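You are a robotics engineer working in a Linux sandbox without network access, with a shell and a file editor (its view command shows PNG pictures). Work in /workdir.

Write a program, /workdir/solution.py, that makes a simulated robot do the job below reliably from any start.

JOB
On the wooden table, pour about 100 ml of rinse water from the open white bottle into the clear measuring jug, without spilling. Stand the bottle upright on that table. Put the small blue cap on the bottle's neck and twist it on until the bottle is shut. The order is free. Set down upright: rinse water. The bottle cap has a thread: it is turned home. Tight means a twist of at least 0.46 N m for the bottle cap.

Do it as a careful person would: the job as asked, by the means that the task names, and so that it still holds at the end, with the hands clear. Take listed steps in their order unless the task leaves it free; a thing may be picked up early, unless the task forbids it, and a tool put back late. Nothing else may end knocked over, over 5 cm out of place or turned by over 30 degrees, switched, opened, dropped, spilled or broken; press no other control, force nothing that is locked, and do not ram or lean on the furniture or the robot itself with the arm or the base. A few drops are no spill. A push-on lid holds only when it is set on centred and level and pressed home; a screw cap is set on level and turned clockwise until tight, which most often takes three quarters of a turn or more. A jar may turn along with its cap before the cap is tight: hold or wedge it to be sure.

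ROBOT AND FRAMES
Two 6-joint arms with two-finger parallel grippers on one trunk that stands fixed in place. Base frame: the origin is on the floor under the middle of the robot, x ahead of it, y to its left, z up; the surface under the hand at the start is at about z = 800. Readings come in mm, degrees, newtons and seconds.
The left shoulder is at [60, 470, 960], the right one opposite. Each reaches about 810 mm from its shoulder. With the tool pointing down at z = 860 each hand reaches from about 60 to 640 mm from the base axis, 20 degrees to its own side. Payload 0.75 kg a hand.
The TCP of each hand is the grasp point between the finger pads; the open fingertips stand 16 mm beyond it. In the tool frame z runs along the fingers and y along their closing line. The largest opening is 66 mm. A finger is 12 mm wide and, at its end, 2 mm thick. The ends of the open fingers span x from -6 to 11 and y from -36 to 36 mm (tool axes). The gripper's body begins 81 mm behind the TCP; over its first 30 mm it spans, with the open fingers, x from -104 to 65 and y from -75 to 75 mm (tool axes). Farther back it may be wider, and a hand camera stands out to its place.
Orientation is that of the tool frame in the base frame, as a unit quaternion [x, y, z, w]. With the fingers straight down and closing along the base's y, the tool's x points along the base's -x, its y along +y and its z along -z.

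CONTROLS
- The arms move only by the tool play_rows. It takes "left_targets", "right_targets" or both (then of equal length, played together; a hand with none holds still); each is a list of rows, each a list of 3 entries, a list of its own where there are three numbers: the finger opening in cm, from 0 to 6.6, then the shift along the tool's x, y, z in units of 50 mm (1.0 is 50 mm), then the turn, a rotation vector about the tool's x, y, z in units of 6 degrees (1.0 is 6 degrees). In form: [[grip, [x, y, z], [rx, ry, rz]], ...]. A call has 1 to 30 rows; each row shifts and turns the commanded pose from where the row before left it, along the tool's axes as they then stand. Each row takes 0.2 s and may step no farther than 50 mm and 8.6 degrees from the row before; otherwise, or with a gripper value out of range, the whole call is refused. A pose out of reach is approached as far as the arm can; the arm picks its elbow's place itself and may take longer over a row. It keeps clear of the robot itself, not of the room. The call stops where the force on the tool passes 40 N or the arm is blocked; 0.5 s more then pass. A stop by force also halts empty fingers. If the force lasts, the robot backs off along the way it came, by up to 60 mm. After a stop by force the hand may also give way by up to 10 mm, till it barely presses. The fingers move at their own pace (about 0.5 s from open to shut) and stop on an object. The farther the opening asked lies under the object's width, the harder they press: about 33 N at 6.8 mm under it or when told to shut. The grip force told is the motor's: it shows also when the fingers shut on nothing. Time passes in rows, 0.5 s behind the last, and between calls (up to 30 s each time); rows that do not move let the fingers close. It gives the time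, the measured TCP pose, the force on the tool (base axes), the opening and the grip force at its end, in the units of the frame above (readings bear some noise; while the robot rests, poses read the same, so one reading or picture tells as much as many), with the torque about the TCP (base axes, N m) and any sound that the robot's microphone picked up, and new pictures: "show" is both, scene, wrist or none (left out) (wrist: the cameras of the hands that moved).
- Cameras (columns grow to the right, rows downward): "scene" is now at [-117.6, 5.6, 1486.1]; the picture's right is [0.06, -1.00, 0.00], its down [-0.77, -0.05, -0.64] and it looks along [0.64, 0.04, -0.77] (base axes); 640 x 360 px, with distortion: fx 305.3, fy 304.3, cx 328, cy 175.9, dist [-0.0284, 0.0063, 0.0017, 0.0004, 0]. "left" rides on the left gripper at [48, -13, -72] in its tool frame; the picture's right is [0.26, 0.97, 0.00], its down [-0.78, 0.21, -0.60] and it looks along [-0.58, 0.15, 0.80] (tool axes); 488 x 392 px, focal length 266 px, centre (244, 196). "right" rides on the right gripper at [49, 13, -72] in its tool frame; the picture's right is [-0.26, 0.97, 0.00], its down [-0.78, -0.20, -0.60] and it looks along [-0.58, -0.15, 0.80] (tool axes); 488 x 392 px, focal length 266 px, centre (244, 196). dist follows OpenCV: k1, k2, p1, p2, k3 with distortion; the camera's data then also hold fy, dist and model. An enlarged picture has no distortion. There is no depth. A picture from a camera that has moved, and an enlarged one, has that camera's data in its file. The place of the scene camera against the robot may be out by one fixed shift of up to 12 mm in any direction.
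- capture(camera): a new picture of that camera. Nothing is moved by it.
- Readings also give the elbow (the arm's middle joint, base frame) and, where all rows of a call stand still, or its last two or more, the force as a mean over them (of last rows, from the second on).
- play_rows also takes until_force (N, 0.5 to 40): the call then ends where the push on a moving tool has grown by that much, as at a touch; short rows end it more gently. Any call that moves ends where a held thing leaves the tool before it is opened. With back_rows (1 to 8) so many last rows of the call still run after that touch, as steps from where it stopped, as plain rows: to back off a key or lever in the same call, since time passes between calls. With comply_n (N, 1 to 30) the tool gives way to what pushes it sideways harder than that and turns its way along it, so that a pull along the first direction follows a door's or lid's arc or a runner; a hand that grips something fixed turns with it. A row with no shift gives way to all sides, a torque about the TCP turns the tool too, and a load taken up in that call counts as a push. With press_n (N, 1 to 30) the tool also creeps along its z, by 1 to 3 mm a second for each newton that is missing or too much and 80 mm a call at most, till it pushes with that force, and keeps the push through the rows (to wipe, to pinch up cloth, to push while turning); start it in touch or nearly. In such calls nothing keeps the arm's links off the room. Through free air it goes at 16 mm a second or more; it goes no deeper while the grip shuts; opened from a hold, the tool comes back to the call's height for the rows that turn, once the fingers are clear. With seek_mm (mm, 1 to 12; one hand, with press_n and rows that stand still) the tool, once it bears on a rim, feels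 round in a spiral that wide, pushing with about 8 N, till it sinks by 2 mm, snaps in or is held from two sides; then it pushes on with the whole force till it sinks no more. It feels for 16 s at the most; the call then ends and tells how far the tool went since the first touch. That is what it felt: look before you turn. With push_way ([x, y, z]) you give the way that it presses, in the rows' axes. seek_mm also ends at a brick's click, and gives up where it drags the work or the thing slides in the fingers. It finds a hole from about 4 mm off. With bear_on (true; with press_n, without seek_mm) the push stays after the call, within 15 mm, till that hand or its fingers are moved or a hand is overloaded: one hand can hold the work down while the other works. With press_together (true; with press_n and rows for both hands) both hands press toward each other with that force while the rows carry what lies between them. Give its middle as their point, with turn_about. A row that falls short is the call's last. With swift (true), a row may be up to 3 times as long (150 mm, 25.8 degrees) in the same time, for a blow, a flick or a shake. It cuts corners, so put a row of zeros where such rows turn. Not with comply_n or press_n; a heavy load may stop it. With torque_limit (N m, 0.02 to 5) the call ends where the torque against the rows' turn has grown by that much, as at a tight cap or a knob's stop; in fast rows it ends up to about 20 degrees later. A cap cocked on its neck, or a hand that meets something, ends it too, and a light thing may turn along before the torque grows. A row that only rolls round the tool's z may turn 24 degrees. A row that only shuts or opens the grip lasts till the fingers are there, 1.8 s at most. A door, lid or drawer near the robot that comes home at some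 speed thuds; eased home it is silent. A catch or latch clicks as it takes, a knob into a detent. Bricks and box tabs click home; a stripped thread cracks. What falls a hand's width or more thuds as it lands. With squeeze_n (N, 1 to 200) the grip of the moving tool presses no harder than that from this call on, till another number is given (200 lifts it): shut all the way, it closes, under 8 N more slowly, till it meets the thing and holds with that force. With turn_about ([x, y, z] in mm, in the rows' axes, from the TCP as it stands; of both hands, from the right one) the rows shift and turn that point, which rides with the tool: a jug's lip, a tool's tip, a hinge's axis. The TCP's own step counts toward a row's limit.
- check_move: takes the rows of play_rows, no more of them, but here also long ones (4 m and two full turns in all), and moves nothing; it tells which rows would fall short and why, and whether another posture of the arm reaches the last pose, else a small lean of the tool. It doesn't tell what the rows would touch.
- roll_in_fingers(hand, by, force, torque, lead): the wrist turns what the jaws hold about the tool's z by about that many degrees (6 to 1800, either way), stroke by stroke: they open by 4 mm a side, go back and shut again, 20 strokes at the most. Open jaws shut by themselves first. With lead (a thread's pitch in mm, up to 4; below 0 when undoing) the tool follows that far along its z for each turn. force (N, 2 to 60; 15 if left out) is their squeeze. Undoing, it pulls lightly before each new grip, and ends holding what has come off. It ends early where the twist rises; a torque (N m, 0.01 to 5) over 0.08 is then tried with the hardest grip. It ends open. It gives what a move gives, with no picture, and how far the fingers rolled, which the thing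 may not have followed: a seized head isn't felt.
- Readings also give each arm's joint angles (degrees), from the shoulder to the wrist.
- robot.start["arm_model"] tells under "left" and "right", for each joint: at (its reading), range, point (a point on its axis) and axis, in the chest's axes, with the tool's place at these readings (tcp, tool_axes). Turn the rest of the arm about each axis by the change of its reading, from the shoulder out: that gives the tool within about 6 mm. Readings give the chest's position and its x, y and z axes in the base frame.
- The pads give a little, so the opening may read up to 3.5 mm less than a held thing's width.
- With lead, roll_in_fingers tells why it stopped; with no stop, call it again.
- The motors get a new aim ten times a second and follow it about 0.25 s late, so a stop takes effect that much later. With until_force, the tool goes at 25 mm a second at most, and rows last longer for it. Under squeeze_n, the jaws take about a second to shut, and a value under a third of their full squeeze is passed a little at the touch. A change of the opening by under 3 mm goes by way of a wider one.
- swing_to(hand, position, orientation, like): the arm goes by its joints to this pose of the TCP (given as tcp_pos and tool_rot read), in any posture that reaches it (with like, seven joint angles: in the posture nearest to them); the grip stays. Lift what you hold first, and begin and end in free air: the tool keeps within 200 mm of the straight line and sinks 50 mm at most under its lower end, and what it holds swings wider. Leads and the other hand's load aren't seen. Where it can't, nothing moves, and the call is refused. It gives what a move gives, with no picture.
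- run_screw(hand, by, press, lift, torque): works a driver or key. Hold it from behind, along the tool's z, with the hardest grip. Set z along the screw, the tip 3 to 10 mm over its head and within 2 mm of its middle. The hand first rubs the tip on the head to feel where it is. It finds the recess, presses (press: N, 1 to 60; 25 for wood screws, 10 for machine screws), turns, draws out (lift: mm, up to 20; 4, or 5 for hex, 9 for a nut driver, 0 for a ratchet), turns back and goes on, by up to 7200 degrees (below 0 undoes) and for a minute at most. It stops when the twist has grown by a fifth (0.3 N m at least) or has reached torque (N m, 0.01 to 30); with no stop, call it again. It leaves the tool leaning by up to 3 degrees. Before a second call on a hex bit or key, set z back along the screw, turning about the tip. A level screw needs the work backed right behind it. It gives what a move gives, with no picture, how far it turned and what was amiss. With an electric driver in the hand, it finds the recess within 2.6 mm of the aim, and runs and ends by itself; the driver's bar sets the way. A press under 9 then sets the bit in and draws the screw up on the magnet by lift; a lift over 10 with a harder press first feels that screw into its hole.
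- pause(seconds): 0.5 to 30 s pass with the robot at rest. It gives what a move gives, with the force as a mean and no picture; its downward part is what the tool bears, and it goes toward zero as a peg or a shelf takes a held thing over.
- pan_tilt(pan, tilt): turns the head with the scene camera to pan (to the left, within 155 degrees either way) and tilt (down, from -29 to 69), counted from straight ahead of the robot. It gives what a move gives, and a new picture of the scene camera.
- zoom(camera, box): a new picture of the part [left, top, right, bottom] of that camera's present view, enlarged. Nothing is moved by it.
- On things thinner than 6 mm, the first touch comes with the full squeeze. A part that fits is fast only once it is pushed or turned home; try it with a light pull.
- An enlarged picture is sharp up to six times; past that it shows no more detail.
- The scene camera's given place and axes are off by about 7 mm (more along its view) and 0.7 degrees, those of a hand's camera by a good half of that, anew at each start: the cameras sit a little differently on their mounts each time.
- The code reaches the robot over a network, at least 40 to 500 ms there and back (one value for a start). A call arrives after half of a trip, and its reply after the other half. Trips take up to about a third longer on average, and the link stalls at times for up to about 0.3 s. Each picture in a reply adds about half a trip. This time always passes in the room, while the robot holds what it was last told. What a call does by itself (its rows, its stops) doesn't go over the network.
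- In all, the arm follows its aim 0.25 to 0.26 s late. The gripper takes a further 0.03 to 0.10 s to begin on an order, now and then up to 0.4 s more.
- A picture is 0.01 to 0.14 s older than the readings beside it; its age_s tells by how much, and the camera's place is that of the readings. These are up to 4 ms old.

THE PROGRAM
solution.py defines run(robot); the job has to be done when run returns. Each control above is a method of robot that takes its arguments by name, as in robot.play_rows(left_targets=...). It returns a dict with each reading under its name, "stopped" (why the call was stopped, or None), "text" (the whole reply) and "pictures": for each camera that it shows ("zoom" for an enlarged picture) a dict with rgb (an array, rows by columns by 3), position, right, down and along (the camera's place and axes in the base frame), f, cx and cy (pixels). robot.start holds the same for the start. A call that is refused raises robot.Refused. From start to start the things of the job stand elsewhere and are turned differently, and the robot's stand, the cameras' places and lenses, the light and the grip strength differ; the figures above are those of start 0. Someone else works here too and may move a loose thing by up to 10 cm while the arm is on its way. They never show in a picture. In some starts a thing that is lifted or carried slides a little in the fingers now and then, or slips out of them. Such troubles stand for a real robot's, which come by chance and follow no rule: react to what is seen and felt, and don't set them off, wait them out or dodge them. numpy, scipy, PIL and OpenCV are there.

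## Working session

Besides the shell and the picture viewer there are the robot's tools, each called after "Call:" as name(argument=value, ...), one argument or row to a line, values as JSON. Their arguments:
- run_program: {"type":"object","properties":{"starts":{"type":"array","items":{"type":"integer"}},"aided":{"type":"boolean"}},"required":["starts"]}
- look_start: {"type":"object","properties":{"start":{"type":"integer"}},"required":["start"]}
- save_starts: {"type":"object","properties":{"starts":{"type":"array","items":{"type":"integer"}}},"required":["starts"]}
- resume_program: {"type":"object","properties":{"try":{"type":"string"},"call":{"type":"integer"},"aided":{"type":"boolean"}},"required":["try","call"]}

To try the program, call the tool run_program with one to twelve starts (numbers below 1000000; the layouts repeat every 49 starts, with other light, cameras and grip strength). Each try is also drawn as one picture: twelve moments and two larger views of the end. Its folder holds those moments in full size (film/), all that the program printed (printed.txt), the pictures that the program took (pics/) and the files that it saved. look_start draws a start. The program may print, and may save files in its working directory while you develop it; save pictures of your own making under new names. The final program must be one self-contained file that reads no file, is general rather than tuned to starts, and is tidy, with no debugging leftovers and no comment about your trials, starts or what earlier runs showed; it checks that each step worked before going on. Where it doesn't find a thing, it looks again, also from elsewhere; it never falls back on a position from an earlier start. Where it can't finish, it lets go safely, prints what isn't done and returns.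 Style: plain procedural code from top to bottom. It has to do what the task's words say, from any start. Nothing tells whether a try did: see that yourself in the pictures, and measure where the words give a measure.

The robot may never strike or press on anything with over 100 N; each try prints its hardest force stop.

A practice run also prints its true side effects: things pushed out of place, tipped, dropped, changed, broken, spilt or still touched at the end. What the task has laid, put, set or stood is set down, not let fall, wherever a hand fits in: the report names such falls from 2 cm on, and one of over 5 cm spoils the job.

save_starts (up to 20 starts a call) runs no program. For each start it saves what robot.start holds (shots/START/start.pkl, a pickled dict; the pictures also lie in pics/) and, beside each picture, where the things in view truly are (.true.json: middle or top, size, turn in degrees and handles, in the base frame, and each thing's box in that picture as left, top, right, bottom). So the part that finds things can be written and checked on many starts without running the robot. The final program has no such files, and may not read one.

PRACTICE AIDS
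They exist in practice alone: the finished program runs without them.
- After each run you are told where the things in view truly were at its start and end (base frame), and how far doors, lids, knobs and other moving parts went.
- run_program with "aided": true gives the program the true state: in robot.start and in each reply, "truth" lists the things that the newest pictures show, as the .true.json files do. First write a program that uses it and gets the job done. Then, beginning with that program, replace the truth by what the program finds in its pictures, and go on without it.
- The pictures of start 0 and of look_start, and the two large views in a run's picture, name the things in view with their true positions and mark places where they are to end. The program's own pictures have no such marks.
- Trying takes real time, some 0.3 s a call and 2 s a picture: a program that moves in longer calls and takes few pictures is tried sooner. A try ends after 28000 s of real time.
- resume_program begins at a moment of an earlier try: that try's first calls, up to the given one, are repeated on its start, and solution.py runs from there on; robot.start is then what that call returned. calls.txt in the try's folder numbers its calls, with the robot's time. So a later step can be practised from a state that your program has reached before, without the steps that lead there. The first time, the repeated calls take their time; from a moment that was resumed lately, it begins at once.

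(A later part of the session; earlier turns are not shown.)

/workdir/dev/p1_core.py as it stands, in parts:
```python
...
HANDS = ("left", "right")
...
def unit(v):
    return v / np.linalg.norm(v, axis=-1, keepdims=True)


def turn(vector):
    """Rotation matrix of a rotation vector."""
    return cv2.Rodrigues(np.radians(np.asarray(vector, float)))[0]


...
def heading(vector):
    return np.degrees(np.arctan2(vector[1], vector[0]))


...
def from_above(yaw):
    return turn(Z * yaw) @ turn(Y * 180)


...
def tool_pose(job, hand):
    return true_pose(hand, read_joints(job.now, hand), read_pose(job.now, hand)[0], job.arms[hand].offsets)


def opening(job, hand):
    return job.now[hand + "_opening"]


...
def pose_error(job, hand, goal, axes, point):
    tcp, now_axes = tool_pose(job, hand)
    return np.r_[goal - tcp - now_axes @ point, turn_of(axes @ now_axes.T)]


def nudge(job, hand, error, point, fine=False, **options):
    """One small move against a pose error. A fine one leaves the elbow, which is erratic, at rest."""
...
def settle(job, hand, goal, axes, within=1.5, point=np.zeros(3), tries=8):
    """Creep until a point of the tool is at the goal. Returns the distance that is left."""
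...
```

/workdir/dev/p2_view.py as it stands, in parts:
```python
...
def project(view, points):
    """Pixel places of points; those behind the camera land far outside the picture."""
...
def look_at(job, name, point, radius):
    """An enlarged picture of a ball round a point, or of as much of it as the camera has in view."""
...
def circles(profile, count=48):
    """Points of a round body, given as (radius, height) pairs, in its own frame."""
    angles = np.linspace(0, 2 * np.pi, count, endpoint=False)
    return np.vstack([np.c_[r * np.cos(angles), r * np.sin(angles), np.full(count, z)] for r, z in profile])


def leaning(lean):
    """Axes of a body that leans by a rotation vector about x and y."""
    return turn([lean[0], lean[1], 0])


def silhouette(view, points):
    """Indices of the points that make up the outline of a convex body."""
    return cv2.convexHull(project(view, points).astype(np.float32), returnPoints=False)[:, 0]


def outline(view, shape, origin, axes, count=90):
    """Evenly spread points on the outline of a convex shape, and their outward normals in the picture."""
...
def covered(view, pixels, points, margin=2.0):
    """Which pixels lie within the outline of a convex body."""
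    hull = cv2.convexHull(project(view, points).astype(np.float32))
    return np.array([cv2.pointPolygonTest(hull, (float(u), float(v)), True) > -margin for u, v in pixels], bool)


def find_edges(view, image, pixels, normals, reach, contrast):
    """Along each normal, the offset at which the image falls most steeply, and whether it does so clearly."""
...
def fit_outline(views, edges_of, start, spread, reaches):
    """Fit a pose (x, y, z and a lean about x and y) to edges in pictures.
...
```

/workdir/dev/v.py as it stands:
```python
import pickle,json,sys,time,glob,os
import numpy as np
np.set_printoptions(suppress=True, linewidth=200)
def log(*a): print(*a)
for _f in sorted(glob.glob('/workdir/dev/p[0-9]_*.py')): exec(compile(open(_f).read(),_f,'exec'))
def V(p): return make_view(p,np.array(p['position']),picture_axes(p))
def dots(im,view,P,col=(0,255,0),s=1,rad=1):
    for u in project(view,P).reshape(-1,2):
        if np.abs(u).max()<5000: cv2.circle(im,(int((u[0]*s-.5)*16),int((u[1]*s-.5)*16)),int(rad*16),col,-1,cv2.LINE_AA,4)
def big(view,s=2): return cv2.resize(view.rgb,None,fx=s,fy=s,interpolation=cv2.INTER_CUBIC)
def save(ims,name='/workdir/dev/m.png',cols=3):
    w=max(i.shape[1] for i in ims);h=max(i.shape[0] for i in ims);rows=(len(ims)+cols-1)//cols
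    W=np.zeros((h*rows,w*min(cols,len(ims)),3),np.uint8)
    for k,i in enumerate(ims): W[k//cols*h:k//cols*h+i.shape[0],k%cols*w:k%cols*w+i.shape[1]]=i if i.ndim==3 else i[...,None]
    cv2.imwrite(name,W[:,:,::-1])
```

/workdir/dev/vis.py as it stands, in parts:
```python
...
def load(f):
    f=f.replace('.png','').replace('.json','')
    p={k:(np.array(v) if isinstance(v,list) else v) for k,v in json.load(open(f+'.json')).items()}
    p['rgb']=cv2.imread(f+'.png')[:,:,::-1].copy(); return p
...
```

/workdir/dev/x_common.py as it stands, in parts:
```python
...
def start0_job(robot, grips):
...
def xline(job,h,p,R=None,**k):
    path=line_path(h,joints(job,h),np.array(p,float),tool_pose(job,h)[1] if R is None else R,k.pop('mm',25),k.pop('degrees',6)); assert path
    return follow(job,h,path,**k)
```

View /workdir/dev/m.png

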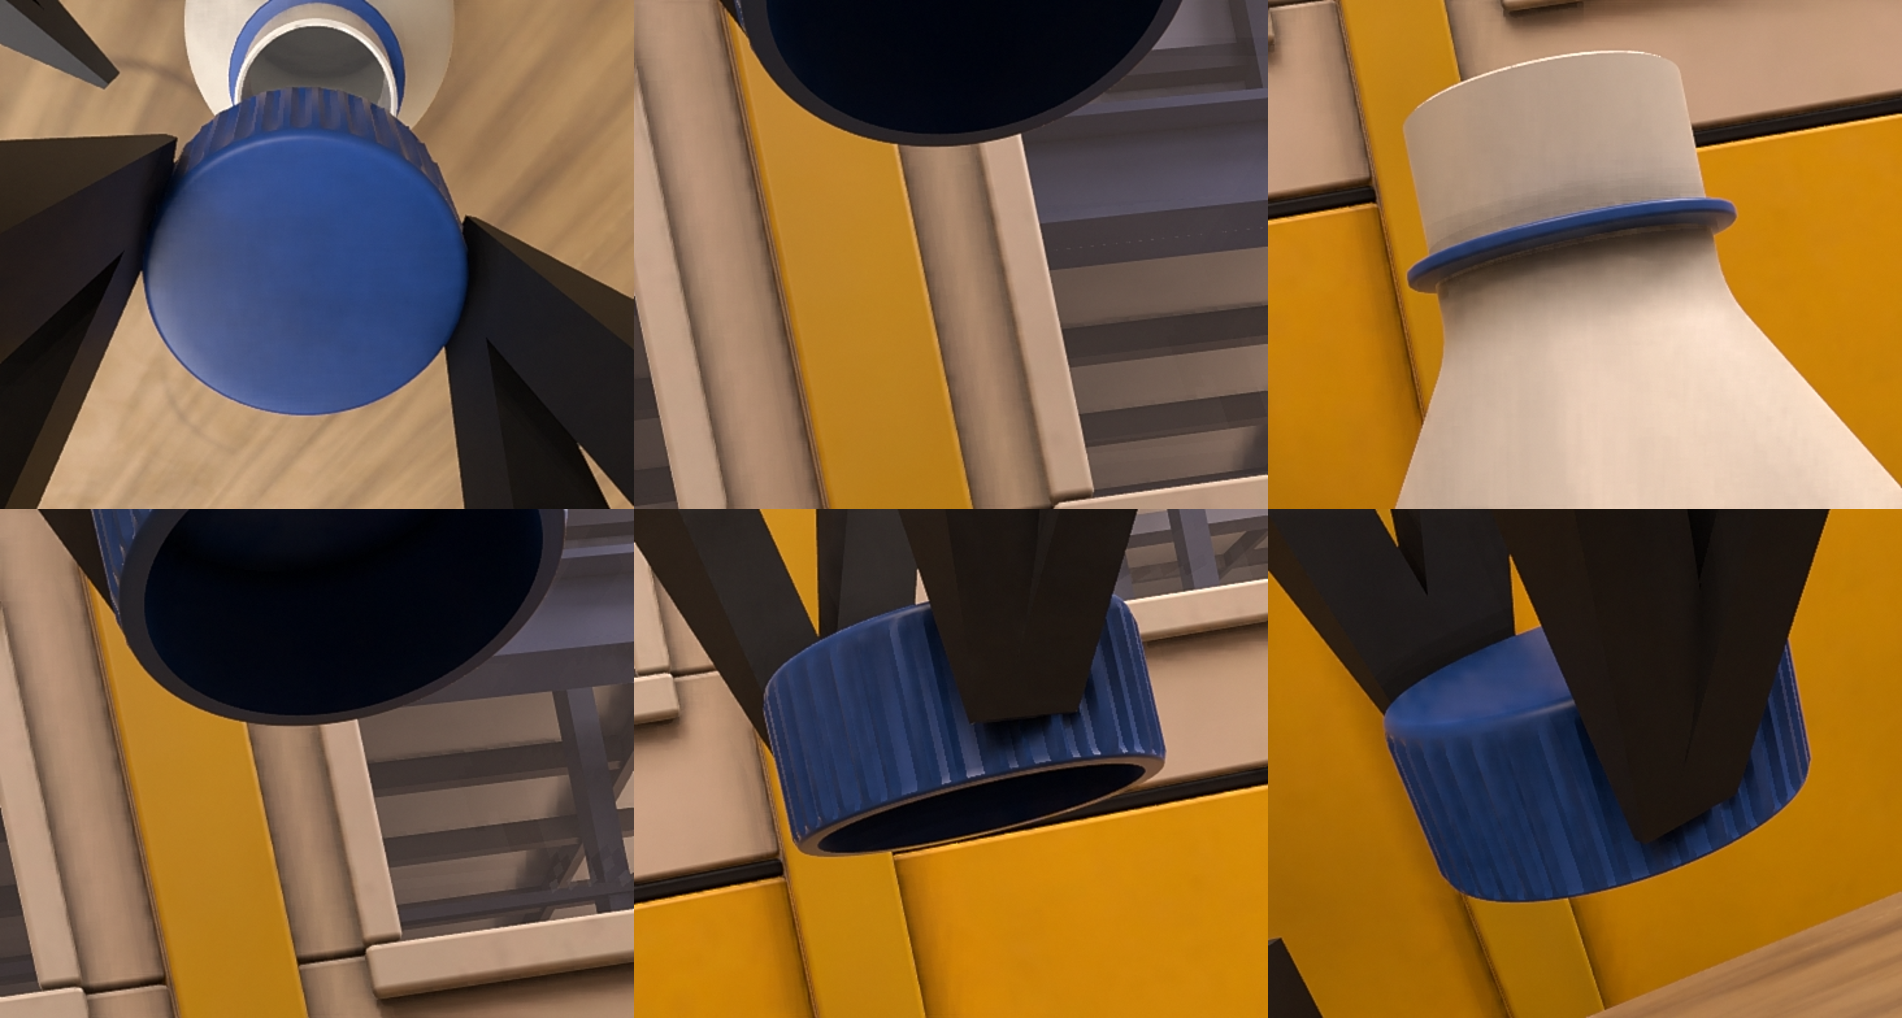

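```bash
cd /workdir/dev && cat > t7.py <<'E'
from v import *
L=pickle.load(open('/workdir/runs/021_start0/log.pkl','rb')); L0=pickle.load(open('/workdir/runs/020_start0/log.pkl','rb'))
items=[L[0],L[4],L[5],L0[0]]
def cap(x):
    R,f,c,H=x
    return circles([(R-c,0),(R,c)]+[(R-f+f*np.cos(a),H-f+f*np.sin(a)) for a in np.radians([0,30,60,90])],72)
x=np.array([19,1.5,.4,16]); views=[V(i[2]) for i in items]; poses=[]
for i,v in zip(items,views):
    p,R=i[3]['left']; S=cap(x); lean=[R[1,2]*57.3,-R[0,2]*57.3]
    e=lambda view,o,a:[(*outline(view,S,o,a),view.blue,.15)]
    cp,sh=fit_outline([v],e,np.r_[p+R[:,2]*20,lean],[5,5,5,1,1],[5,2,1,.5]); print(cp.round(2),sh,np.round(lean,1),(R.T@(cp[:3]-p)).round(1)); poses.append(cp)
P0=np.array(poses)
for it in range(3):
    M=[]
    for v,cp in zip(views,poses):
        S=cap(x); o,a=cp[:3],leaning(cp[3:]); idx=silhouette(v,o+S@a.T); px=project(v,o+S[idx]@a.T); t=np.roll(px,-1,0)-np.roll(px,1,0); n=unit(t[:,::-1]*[1,-1]); n*=np.sign(np.sum(n*(px-px.mean(0)),1))[:,None]
        off,ok=find_edges(v,v.blue,px,n,6,.2); M.append((idx[ok],n[ok],(px+n*off[:,None])[ok]))
    def res(y):
        S=cap(y[:4]); P=y[4:].reshape(-1,5)
        return np.concatenate([np.sum((project(v,p[:3]+S[i]@leaning(p[3:]).T)-f)*n,1) for v,p,(i,n,f) in zip(views,P,M)]+[[(y[0]-19)*100],(P[:,3:]-P0[:,3:]).ravel()*.3])
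    s=least_squares(res,np.r_[x,np.ravel(poses)],loss='cauchy',f_scale=.5); x=s.x[:4]; poses=s.x[4:].reshape(-1,5); print(x.round(2),np.median(abs(s.fun)).round(2)); 
print(poses.round(2))
ims=[]
for v,cp in zip(views,poses):
    im=big(v,1.5); dots(im,v,cp[:3]+cap(x)[[*range(72),*range(144,216),*range(360,432)]]@leaning(cp[3:]).T,s=1.5); dots(im,v,cp[:3]+circles([(17,0)])@leaning(cp[3:]).T,(255,0,0),s=1.5); ims.append(im)
save(ims,cols=2)
E
python3 t7.py
```

```text
[ 367.67   88.92 1045.15   -0.51   -1.02] 0.7777777777777778 [-0.8 -0.6] [-1.4 -1.  20.5]
[ 367.05   85.63 1048.19   -0.2    -1.1 ] 0.6555555555555556 [-0.9 -0.6] [ 0.1 -2.9 17.6]
[ 367.27   85.53 1049.38   -1.15   -0.65] 0.7333333333333333 [-0.9 -0.7] [-0.1 -3.  16.4]
[368.72  91.8  992.79  -0.11  -0.1 ] 0.6666666666666666 [-0.1 -0.1] [-1.4 -0.9 20.7]
[19.    1.55  0.32 16.07] 0.2
[19.    1.66  0.46 16.22] 0.17
[19.    1.44  0.4  15.93] 0.17
[[ 367.7    88.86 1045.21   -1.18   -1.55]
 [ 367.08   86.61 1048.44   -0.62   -0.89]
 [ 367.35   86.07 1049.27   -0.73   -0.58]
 [ 368.86   91.59  993.09   -1.17   -2.13]]
```

View /workdir/dev/m.png

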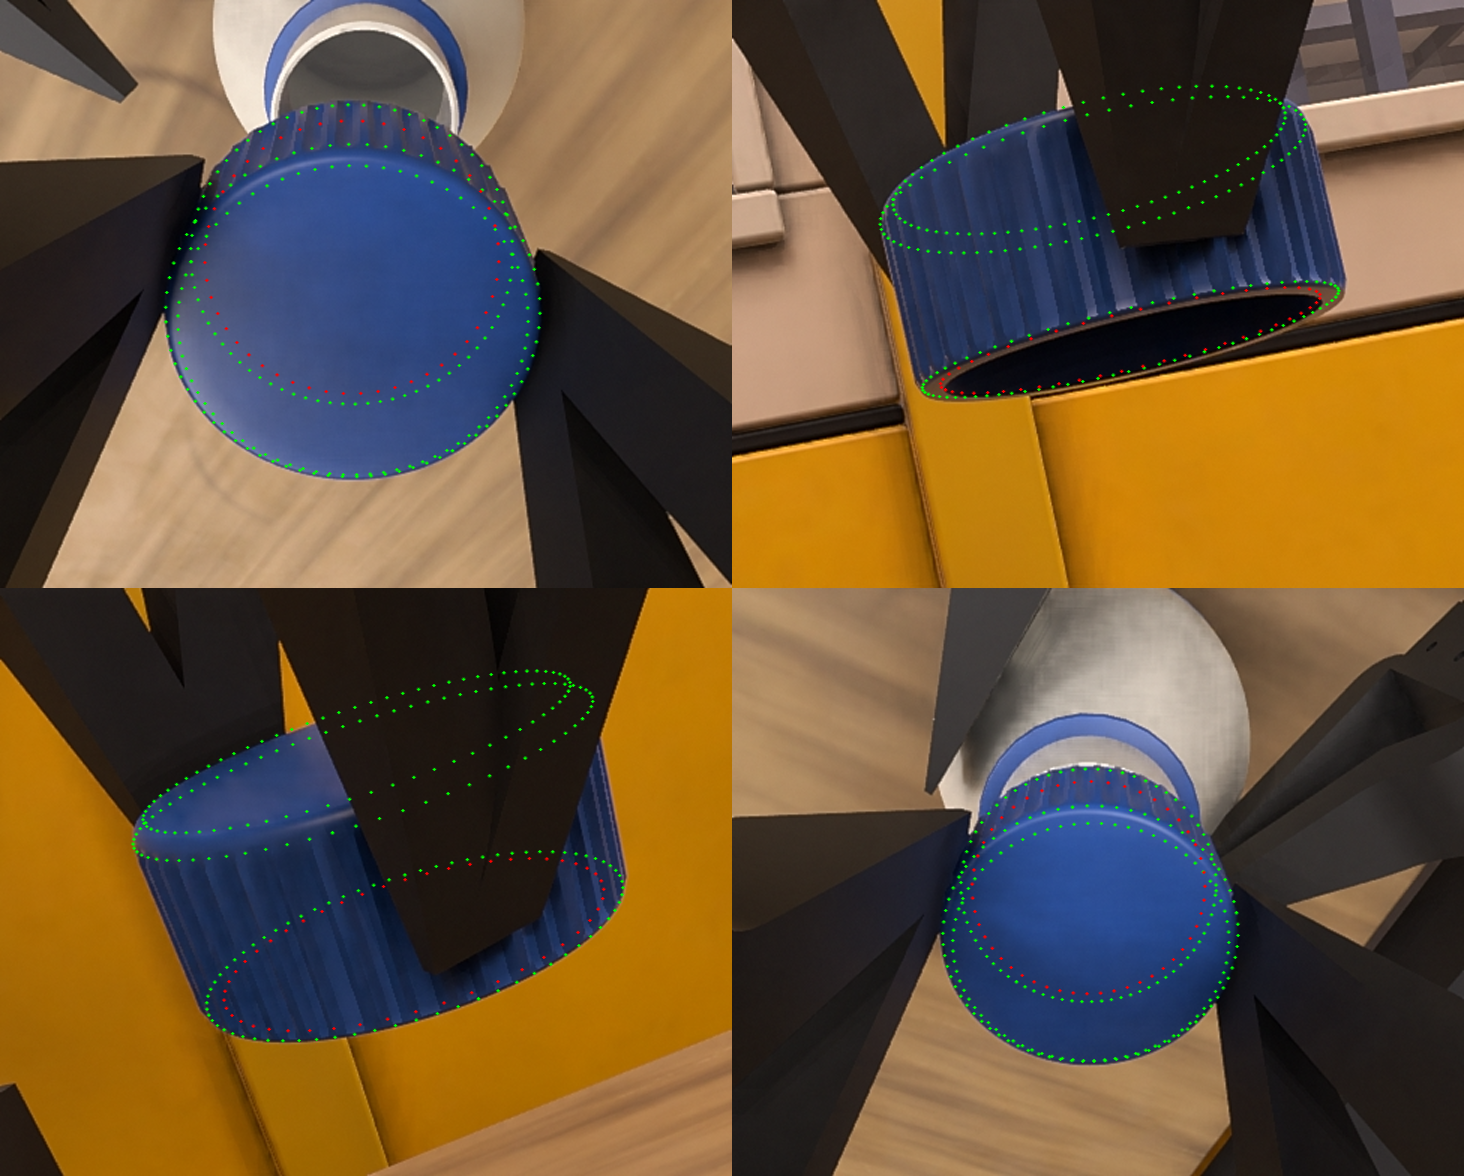

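```bash
cd /workdir/dev && cat > p3_shapes.py <<'E'


# ---------------------------------------------------------------- the bottle and the cap in pictures

BOTTLE_HEIGHT, CAP_HEIGHT = 188.0, 16.0
# Shapes of the bottle have their origin in the middle of its mouth, that of the cap in its open side.
NECK = circles([(16, 0), (16, -24)])
RING = circles([(17.87 + np.cos(a), -16.7 + np.sin(a)) for a in np.radians([-90, -45, 0, 45, 90])], 72)
CAP = circles([(18.6, 0), (19, 0.4), (19, 14.5), (18.8, 15.25), (18.25, 15.8), (17.5, 16)], 72)
CAP_TOP = circles([(18.8, 15.1)], 72)


def cap_edges(view, origin, axes):
    return [(*outline(view, CAP, origin, axes), view.blue, 0.12)]


def held_cap_edges(view, origin, axes):
    """The outline, and the near edge of the top, which tells how the cap leans."""
    points, normals = outline(view, CAP_TOP, origin, axes, 60)
    near = points[:, :2] @ unit(((view.position - origin) @ axes)[:2]) > 10
    return cap_edges(view, origin, axes) + [(points[near], normals[near], view.blue, 0.03)]


def ring_edges(hidden_by):
    """Edges of the blue ring on the neck, without those that lie behind the given points' outline."""
    def edges(view, origin, axes):
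        points, normals = outline(view, RING, origin, axes)
        pixels = project(view, origin + points @ axes.T)
        seen = ~covered(view, pixels, origin + NECK[:48] @ axes.T) & ~covered(view, pixels, origin + (NECK * [1, 1, 0.6]) @ axes.T)
        if hidden_by is not None:
            seen &= ~covered(view, pixels, hidden_by, 4)
        return [(points[seen], normals[seen], view.blue, 0.12)]
    return edges
E
cat > t8.py <<'E'
from v import *
L=pickle.load(open('/workdir/runs/021_start0/log.pkl','rb')); L0=pickle.load(open('/workdir/runs/020_start0/log.pkl','rb'))
ims=[]
for i in (L[0],L0[0]):
    v=V(i[2]); p,R=i[3]['left']; lean=np.array([R[1,2]*57.3,-R[0,2]*57.3])
    for l0 in ([0,0],[6,0],[0,-6]):
        t=time.time(); cp,sh=fit_outline([v],held_cap_edges,np.r_[p+R[:,2]*20,lean+l0],[5,5,5,10,10],[4,2,1,.5,.5]); print(cp.round(2),sh,np.round(lean,1),(R.T@(cp[:3]-p)).round(1),(R.T@np.r_[cp[3:]-lean,0]).round(1),time.time()-t)
    im=np.clip((v.blue+.3)*255,0,255).astype(np.uint8); im=cv2.resize(np.dstack([im]*3),None,fx=2,fy=2); dots(im,v,cp[:3]+CAP_TOP@leaning(cp[3:]).T,s=2); ims.append(im)
save(ims)
E
python3 t8.py
```

```text
[ 367.69   88.92 1045.16   -0.33   -1.49] 0.7857142857142857 [-0.8 -0.6] [-1.4 -1.  20.4] [-0.1 -1.   0. ] 0.18161916732788086
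[ 367.69   88.92 1045.16   -0.31   -1.48] 0.7946428571428571 [-0.8 -0.6] [-1.4 -1.  20.4] [-0.1 -1.   0. ] 0.1951916217803955
[ 367.69   88.93 1045.15   -0.35   -1.51] 0.7678571428571429 [-0.8 -0.6] [-1.4 -1.  20.5] [-0.1 -1.   0. ] 0.24843716621398926
[368.7   91.96 992.65   1.13   0.34] 0.7747747747747747 [-0.1 -0.1] [-1.6 -0.9 20.8] [-0.2 -1.3  0. ] 0.2247772216796875
[368.46  92.3  993.63  13.33   6.14] 0.5315315315315315 [-0.1 -0.1] [-1.9 -0.7 19.9] [ -4.1 -14.3   0. ] 0.40955591201782227
[368.71  91.95 992.66   1.11   0.3 ] 0.7567567567567568 [-0.1 -0.1] [-1.6 -0.9 20.8] [-0.2 -1.3  0. ] 0.21750473976135254
```

View /workdir/dev/m.png

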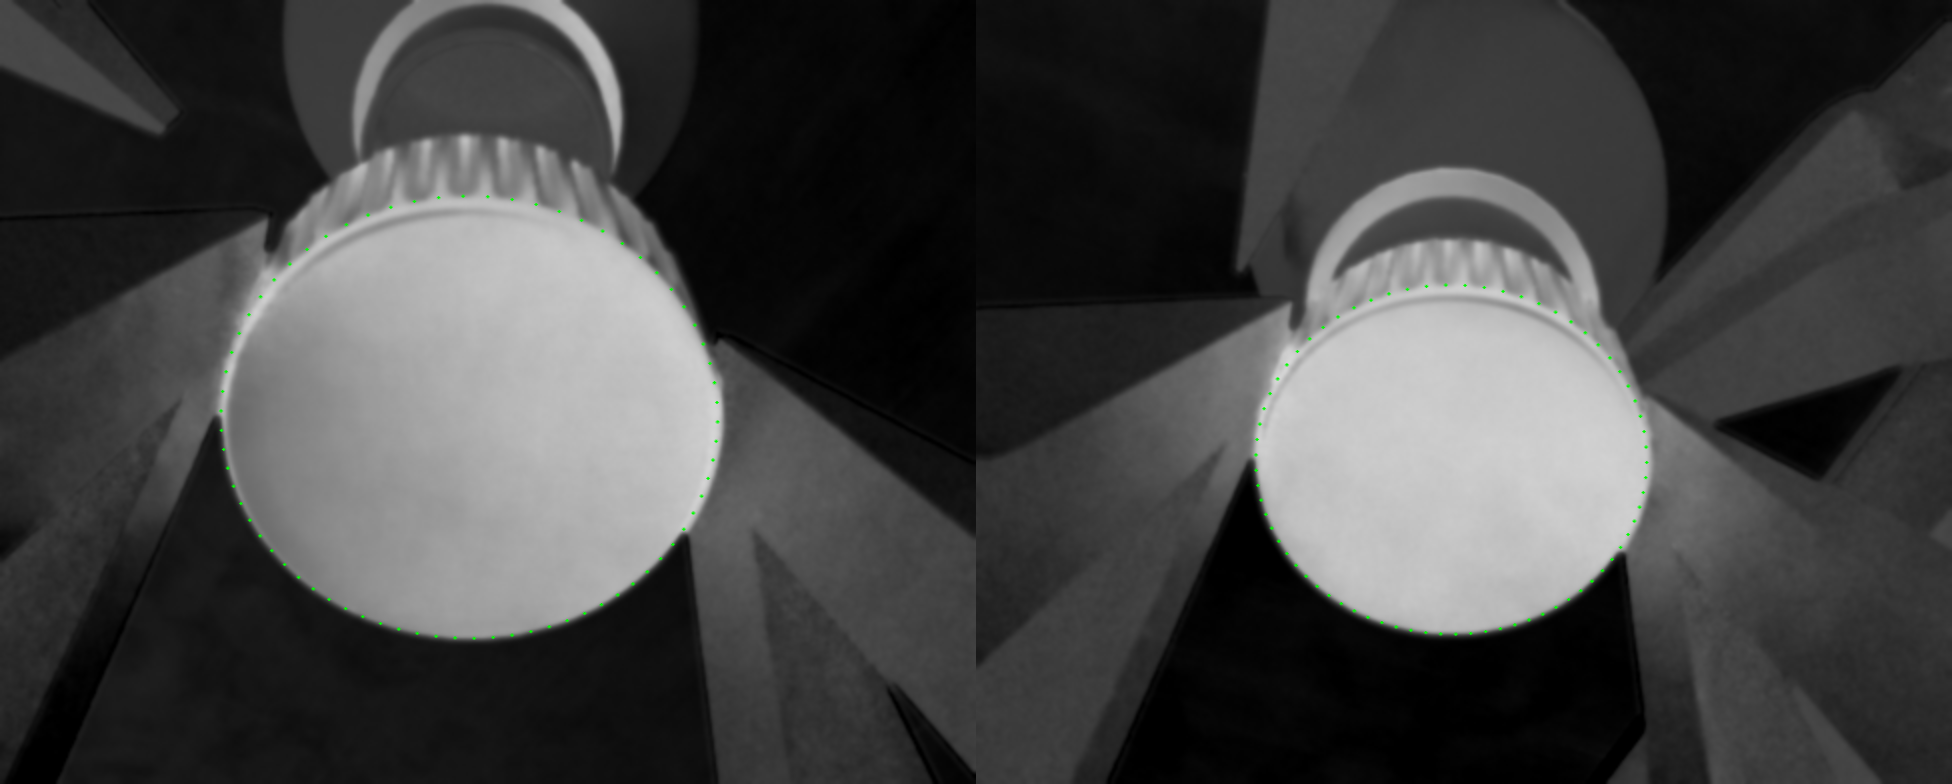

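```bash
cd /workdir
cat > dev/e13.py <<'E'
def lean_of(axis): return np.degrees([-axis[1],axis[0]])
def measure(job,neck,inhand,tag=''):
    h='left'; p,R=tool_pose(job,h); c=p+R@inhand
    v=look_at(job,h,(c+neck)/2+[0,0,0],36)
    best=max((fit_outline([v],held_cap_edges,np.r_[c,lean_of(-R[:,2])+(R@[0,a,0])[:2]],[5,5,5,8,8],[3,1.5,.7,.5]) for a in (0,-7,7)),key=lambda t:t[1])
    cp,s1=best
    rp,s2=fit_outline([v],ring_edges(cp[:3]+CAP@leaning(cp[3:]).T),np.r_[neck,0,0],[5,5,2,.3,.3],[3,1.5,.7,.5])
    print(tag,'t',job.now['clock'],'off(tool xy, z)',np.r_[(R.T@(cp[:3]-rp[:3]))[:2],cp[2]-rp[2]].round(1),'lean',cp[3:].round(1),'inhand',(R.T@(cp[:3]-p)).round(1),'piv',(R.T@np.r_[cp[3:]-lean_of(-R[:,2]),0])[1].round(1),'neck',rp[:3].round(1),round(s1,2),round(s2,2),'F',job.now['left_contact_force'])
    return cp,rp[:3],R.T@(cp[:3]-p)
def run(robot):
    job=start0_job(robot,{'left':0,'right':0}); h='left'
    job.lenses={g:SimpleNamespace(focal=np.array([265.8,265.8]),centre=np.array([244.,196]),size=np.array([488,392]),dist=None) for g in HANDS}
    neck=np.array([368.,90,988]); inh=np.array([-1.5,-1,20.6]); R0=from_above(heading(-tool_pose(job,h)[1][:,0]))
    globals()['log']=lambda *a:None
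    def go(goal,R,free=True,fine=False): nudge(job,h,pose_error(job,h,goal,R,inh),inh,free=free,fine=fine)
    for mode,ex,ey in [('s',0,0),('t',0,0),('s',1,0),('t',1,1),('s',0,1.5),('t',-1,-1.5),('t',0,2)]:
        print('----',mode,ex,ey)
        cp,neck,inh=measure(job,neck,inh,'start'); e=R0@[ex,ey,0]
        if mode=='s':
            print(settle(job,h,neck+e+[0,0,2.5],R0,.7,inh)); cp,neck,inh=measure(job,neck,inh,'hover')
            for d in (-3,-6,-11):
                go(neck+e+[0,0,d],R0,free=False,fine=True); cp,_,inh=measure(job,neck,inh,'down%d'%d)
                if cp[2]-neck[2]>-1.5 and d<-5: break
        else:
            Rt=R0@turn(Y*-8)
            if (Rt@X)[2]>0: Rt=R0@turn(Y*8)
            b=R0@[1.5,0,0]
            print(settle(job,h,neck+e+b+[0,0,5],Rt,1.0,inh)); cp,neck,inh=measure(job,neck,inh,'hover')
            go(neck+e+b+[0,0,-4],Rt,free=False,fine=True); cp,_,inh=measure(job,neck,inh,'hook')
            go(neck+e-b+[0,0,-5],Rt,free=False,fine=True); cp,_,inh=measure(job,neck,inh,'pull')
            go(neck+e-b*.5+[0,0,-8],R0,free=False); cp,_,inh=measure(job,neck,inh,'level')
            if cp[2]-neck[2]<-2: go(neck+[0,0,-12],R0,free=False); cp,_,inh=measure(job,neck,inh,'home')
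        p,R=tool_pose(job,h); xline(job,h,p+[0,0,neck[2]-cp[2]+10],mm=4,free=False)
        settle(job,h,neck+[0,0,8],R0,2,inh)
        print([(t['name'][-6:],t['centre'],t['yaw'],t['tilt']) for t in robot.capture(camera='left')['truth'] if 'bottle' in t['name']],opening(job,'right'))
E
cat dev/p1_core.py dev/p2_view.py dev/p3_shapes.py dev/x_common.py dev/e13.py > solution.py
```

```text
(no output)
```

Call:
resume_program(
  try="runs/020_start0",
  call=83,
  aided=true,
)

```text
start 0: the program ran to its end; ended at 266 s after 122 calls; force stops 0; side effects: water bottle is still touched; water bottle/cap is still touched; picture: runs/022_start0/film.png
truly, at the start (base frame, mm): rinse water bottle middle [464.0, 37.0, 894.0], turned -25.0 degrees; measuring jug middle [719.0, -169.0, 872.0], turned -81.0 degrees; ring stand top [850.0, 50.0, 800.0], turned -90.0 degrees; bottle cap middle [420.0, 180.0, 808.0], turned -90.0 degrees
truly, at the end (base frame, mm): rinse water bottle middle [367.0, 91.0, 894.0], turned -18.0 degrees; measuring jug middle [719.0, -169.0, 872.0], turned -81.0 degrees; ring stand top [850.0, 50.0, 800.0], turned -90.0 degrees; bottle cap middle [369.0, 91.0, 1002.0], turned -10.0 degrees
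988.2] 0.76 1.0 F [-2.4, 3.0, 3.4]
down-6 t 213.9 off(tool xy, z) [-0.   1.1 -3.1] lean [3.6 1.1] inhand [-2.  -1.  20.7] piv -3.1 neck [369.6  91.  988.3] 0.71 0.92 F [3.3, -2.2, 5.9]
down-11 t 215.9 off(tool xy, z) [-0.   0.4 -8.9] lean [3.5 1.6] inhand [-1.5 -1.  20.2] piv -2.1 neck [369.1  91.3 988.2] 0.7 0.94 F [-13.2, 16.2, -6.1]
[('bottle', [368.0, 91.0, 894.0], -18.0, 0), ('le cap', [369.0, 90.0, 1004.0], -10.0, 2)] 45.9
---- t -1 -1.5
start t 221.2 off(tool xy, z) [-0.  -0.8  6.9] lean [3.2 0.8] inhand [-2.  -1.  20.7] piv -3.1 neck [368.6  91.2 988.2] 0.75 1.0 F [8.3, -10.3, -1.4]
0.6858214226590431
hover t 228.0 off(tool xy, z) [-0.7 -1.5  6.1] lean [10.9  1.8] inhand [-2.  -1.  20.7] piv -3.2 neck [368.7  91.4 987.6] 0.75 0.95 F [-9.8, 13.7, -4.0]
hook t 229.8 off(tool xy, z) [ 0.3 -1.1 -0.6] lean [11.6  2.4] inhand [-1.9 -1.  20.7] piv -3.0 neck [369.   91.2 987.3] 0.76 0.98 F [-16.2, 21.8, -7.2]
pull t 231.8 off(tool xy, z) [-0.6 -0.4 -3.5] lean [12.4  3.1] inhand [-2.  -1.  20.7] piv -3.1 neck [368.9  91.3 987.5] 0.77 0.98 F [-16.8, 20.5, -8.5]
level t 233.8 off(tool xy, z) [-1.3 -0.3 -6.8] lean [2.7 1.3] inhand [-1.8 -1.  20.7] piv -2.1 neck [369.8  91.  988. ] 0.66 1.0 F [15.2, -21.9, 4.7]
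home t 235.8 off(tool xy, z) [ 1.4 -1.9 -9.3] lean [ 0.2 -0. ] inhand [-1.  -1.  20.2] piv -0.1 neck [368.7  91.4 987.6] 0.7 0.0 F [15.7, -19.5, 6.8]
[('bottle', [369.0, 90.0, 895.0], -18.0, 0), ('le cap', [368.0, 91.0, 1005.0], -10.0, 0)] 45.4
---- t 0 2
start t 241.3 off(tool xy, z) [-1.6  1.3  7.1] lean [1.4 0.7] inhand [-1.6 -0.9 20.7] piv -1.3 neck [370.1  90.3 988.6] 0.72 0.93 F [3.6, -3.2, 3.9]
2.7953828448723566
hover t 251.1 off(tool xy, z) [-0.9  1.9  8.6] lean [9.3 1.4] inhand [-1.7 -1.  20.8] piv -1.3 neck [370.   90.4 987.4] 0.74 1.0 F [-13.9, 18.4, -7.8]
hook t 253.0 off(tool xy, z) [ 1.4  1.5 -0.7] lean [9.9 1.9] inhand [-1.5 -1.  20.6] piv -1.1 neck [369.6  90.4 987.4] 0.74 0.93 F [-4.0, 6.6, 3.4]
pull t 255.0 off(tool xy, z) [ 1.2  1.5 -0.3] lean [10.1  2.2] inhand [-1.5 -1.  20.6] piv -1.0 neck [368.9  91.  987. ] 0.77 0.95 F [-5.4, 7.6, 2.3]
level t 257.2 off(tool xy, z) [ -0.    0.1 -10. ] lean [0.  0.2] inhand [-1.  -1.  20.2] piv 1.1 neck [368.1  91.2 988.3] 0.7 0.97 F [17.7, -22.2, 7.0]
home t 259.3 off(tool xy, z) [ -0.1   0.1 -10. ] lean [-0.3  0.4] inhand [-1.2 -1.  20.1] piv 0.2 neck [369.3  90.8 988.4] 0.68 0.97 F [13.9, -15.7, 9.3]
[('bottle', [367.0, 91.0, 894.0], -18.0, 0), ('le cap', [369.0, 91.0, 1002.0], -10.0, 0)] 45.4
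```

```bash
cd /workdir && cat $(ls -d runs/* | tail -1)/printed.txt | cut -c1-210 | head -48
```

```text
---- s 0 0
start t 135.9 off(tool xy, z) [-1.9  0.4  4.1] lean [1.1 0. ] inhand [-1.4 -1.  20.6] piv -1.1 neck [369.5  89.9 987.8] 0.73 1.0 F [6.6, -6.2, -1.9]
1.3666705730027138
hover t 145.9 off(tool xy, z) [ 1.1 -0.6  2.6] lean [0.7 0.1] inhand [-1.5 -0.9 20.7] piv -1.2 neck [369.7  89.9 987.5] 0.68 1.0 F [-5.4, 6.3, -1.6]
down-3 t 148.1 off(tool xy, z) [-0.5  0.9  0.9] lean [1.2 0.2] inhand [-1.3 -0.9 20.5] piv -0.9 neck [369.7  89.9 987.6] 0.72 1.0 F [-2.8, 5.4, 1.5]
down-6 t 149.9 off(tool xy, z) [-1.   0.1 -5.2] lean [2.  0.8] inhand [-1.4 -0.9 20.6] piv -1.1 neck [369.7  90.1 987.6] 0.71 1.0 F [-13.6, 16.4, -6.9]
down-11 t 151.8 off(tool xy, z) [ 0.1  0.1 -6.2] lean [1.  0.6] inhand [-0.9 -1.  20.1] piv -0.1 neck [369.7  90.1 987.9] 0.68 1.0 F [0.4, -0.5, 5.3]
[('bottle', [367.0, 90.0, 894.0], -18.0, 0), ('le cap', [368.0, 90.0, 1003.0], -11.0, 0)] 47.9
---- t 0 0
start t 156.0 off(tool xy, z) [-0.9  0.   6.6] lean [1.3 0.5] inhand [-1.4 -1.  20.6] piv -1.0 neck [368.8  90.2 988. ] 0.76 1.0 F [17.3, -21.7, 6.2]
0.828941476037595
hover t 159.6 off(tool xy, z) [1.6 0.5 6. ] lean [8.5 1.4] inhand [-1.4 -1.  20.6] piv -1.0 neck [368.7  90.5 987.1] 0.77 1.0 F [-16.9, 22.0, -9.2]
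hook t 161.6 off(tool xy, z) [ 1.8 -0.2 -1.1] lean [9.6 1.8] inhand [-1.3 -1.  20.5] piv -0.9 neck [368.8  90.6 986.8] 0.68 1.0 F [-12.9, 16.0, -3.1]
pull t 164.0 off(tool xy, z) [ 0.5 -0.4 -6. ] lean [11.1  2.6] inhand [-1.5 -1.  20.7] piv -1.2 neck [368.4  90.7 987. ] 0.65 1.0 F [-15.2, 20.0, -7.5]
level t 166.2 off(tool xy, z) [ 0.1  0.  -9.6] lean [-0.1  0. ] inhand [-0.7 -1.1 20.2] piv 1.1 neck [369.   90.6 988.1] 0.68 1.0 F [17.4, -22.1, 5.4]
home t 168.4 off(tool xy, z) [-0.1  0.1 -9.8] lean [-0.4 -0.2] inhand [-1.  -1.  20.2] piv 0.2 neck [368.5  91.2 988.2] 0.68 0.97 F [13.4, -18.9, 7.7]
[('bottle', [367.0, 91.0, 895.0], -18.0, 0), ('le cap', [367.0, 91.0, 1004.0], -10.0, 1)] 46.8
---- s 1 0
start t 172.7 off(tool xy, z) [-0.7  0.2  6. ] lean [0.5 0. ] inhand [-1.5 -0.9 20.7] piv -0.9 neck [368.2  91.3 989.3] 0.75 1.0 F [-5.2, 7.2, -0.4]
0.48211571699822636
hover t 177.2 off(tool xy, z) [0.7 0.2 2.9] lean [0.6 0.6] inhand [-1.4 -0.9 20.7] piv -0.8 neck [368.5  91.1 988.4] 0.74 1.0 F [0.7, -2.8, -4.5]
down-3 t 179.3 off(tool xy, z) [ 2.3 -1.7  0.3] lean [ 0.6 -0. ] inhand [-0.9 -1.  20.1] piv 0.1 neck [368.6  91.  987.9] 0.71 0.83 F [-14.2, 19.2, -7.4]
down-6 t 181.5 off(tool xy, z) [ 2.1 -1.1 -0.4] lean [1.2 0.9] inhand [-1.  -0.9 20.2] piv -0.0 neck [368.8  90.9 987.9] 0.71 0.9 F [-15.1, 18.2, -5.0]
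[('bottle', [368.0, 90.0, 894.0], -18.0, 0), ('le cap', [368.0, 91.0, 1005.0], -10.0, 0)] 46.5
---- t 1 1
start t 186.5 off(tool xy, z) [-0.7  0.2  8.2] lean [0.9 0.3] inhand [-1.5 -0.9 20.7] piv -0.9 neck [369.1  90.7 988.2] 0.74 1.0 F [16.0, -21.2, 7.0]
0.9775491762353332
hover t 190.2 off(tool xy, z) [1.6 1.6 5.1] lean [8.8 1.6] inhand [-1.5 -0.9 20.7] piv -0.8 neck [369.1  91.1 987.5] 0.77 1.0 F [-17.6, 21.9, -9.9]
hook t 192.1 off(tool xy, z) [ 2.9 -0.1 -1.5] lean [8.8 2.2] inhand [-1.1 -0.9 20.4] piv -0.1 neck [369.6  90.9 987.4] 0.63 1.0 F [-16.7, 22.3, -4.6]
pull t 194.1 off(tool xy, z) [ 2.2 -0.1 -1.5] lean [9.4 2.7] inhand [-1.1 -0.9 20.3] piv -0.1 neck [369.   91.4 987.1] 0.63 1.0 F [-13.7, 15.9, -3.9]
level t 196.3 off(tool xy, z) [-0.4  0.7 -2.8] lean [3.4 1. ] inhand [-1.9 -1.  20.7] piv -3.1 neck [369.3  90.8 988.7] 0.72 1.0 F [13.5, -16.6, 6.8]
[('bottle', [368.0, 90.0, 894.0], -18.0, 0), ('le cap', [368.0, 90.0, 1004.0], -10.0, 2)] 46.4
---- s 0 1.5
start t 201.6 off(tool xy, z) [ 0.2 -0.1  7.6] lean [3.1 0.7] inhand [-1.9 -1.  20.6] piv -3.1 neck [369.3  91.  987.9] 0.71 1.0 F [14.0, -15.8, 7.9]
0.4834985294600467
hover t 210.1 off(tool xy, z) [-0.6  1.7  2.2] lean [3.1 1.2] inhand [-1.9 -1.  20.6] piv -3.0 neck [369.3  90.8 988.3] 0.75 0.98 F [-9.1, 10.3, -4.8]
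down-3 t 212.0 off(tool xy, z) [-0.1  0.6 -0.7] lean [3.4 1. ] inhand [-1.9 -1.  20.6] piv -3.0 neck [369.5  91.  988.2] 0.76 1.0 F [-2.4, 3.0, 3.4]
down-6 t 213.9 off(tool xy, z) [-0.   1.1 -3.1] lean [3.6 1.1] inhand [-2.  -1.  20.7] piv -3.1 neck [369.6  91.  988.3] 0.71 0.92 F [3.3, -2.2, 5.9]
down-11 t 215.9 off(tool xy, z) [-0.   0.4 -8.9] lean [3.5 1.6] inhand [-1.5 -1.  20.2] piv -2.1 neck [369.1  91.3 988.2] 0.7 0.94 F [-13.2, 16.2, -6.1]
[('bottle', [368.0, 91.0, 894.0], -18.0, 0), ('le cap', [369.0, 90.0, 1004.0], -10.0, 2)] 45.9
---- t -1 -1.5
start t 221.2 off(tool xy, z) [-0.  -0.8  6.9] lean [3.2 0.8] inhand [-2.  -1.  20.7] piv -3.1 neck [368.6  91.2 988.2] 0.75 1.0 F [8.3, -10.3, -1.4]
0.6858214226590431
hover t 228.0 off(tool xy, z) [-0.7 -1.5  6.1] lean [10.9  1.8] inhand [-2.  -1.  20.7] piv -3.2 neck [368.7  91.4 987.6] 0.75 0.95 F [-9.8, 13.7, -4.0]
hook t 229.8 off(tool xy, z) [ 0.3 -1.1 -0.6] lean [11.6  2.4] inhand [-1.9 -1.  20.7] piv -3.0 neck [369.   91.2 987.3] 0.76 0.98 F [-16.2, 21.8, -7.2]
pull t 231.8 off(tool xy, z) [-0.6 -0.4 -3.5] lean [12.4  3.1] inhand [-2.  -1.  20.7] piv -3.1 neck [368.9  91.3 987.5] 0.77 0.98 F [-16.8, 20.5, -8.5]
level t 233.8 off(tool xy, z) [-1.3 -0.3 -6.8] lean [2.7 1.3] inhand [-1.8 -1.  20.7] piv -2.1 neck [369.8  91.  988. ] 0.66 1.0 F [15.2, -21.9, 4.7]
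home t 235.8 off(tool xy, z) [ 1.4 -1.9 -9.3] lean [ 0.2 -0. ] inhand [-1.  -1.  20.2] piv -0.1 neck [368.7  91.4 987.6] 0.7 0.0 F [15.7, -19.5, 6.8]
```

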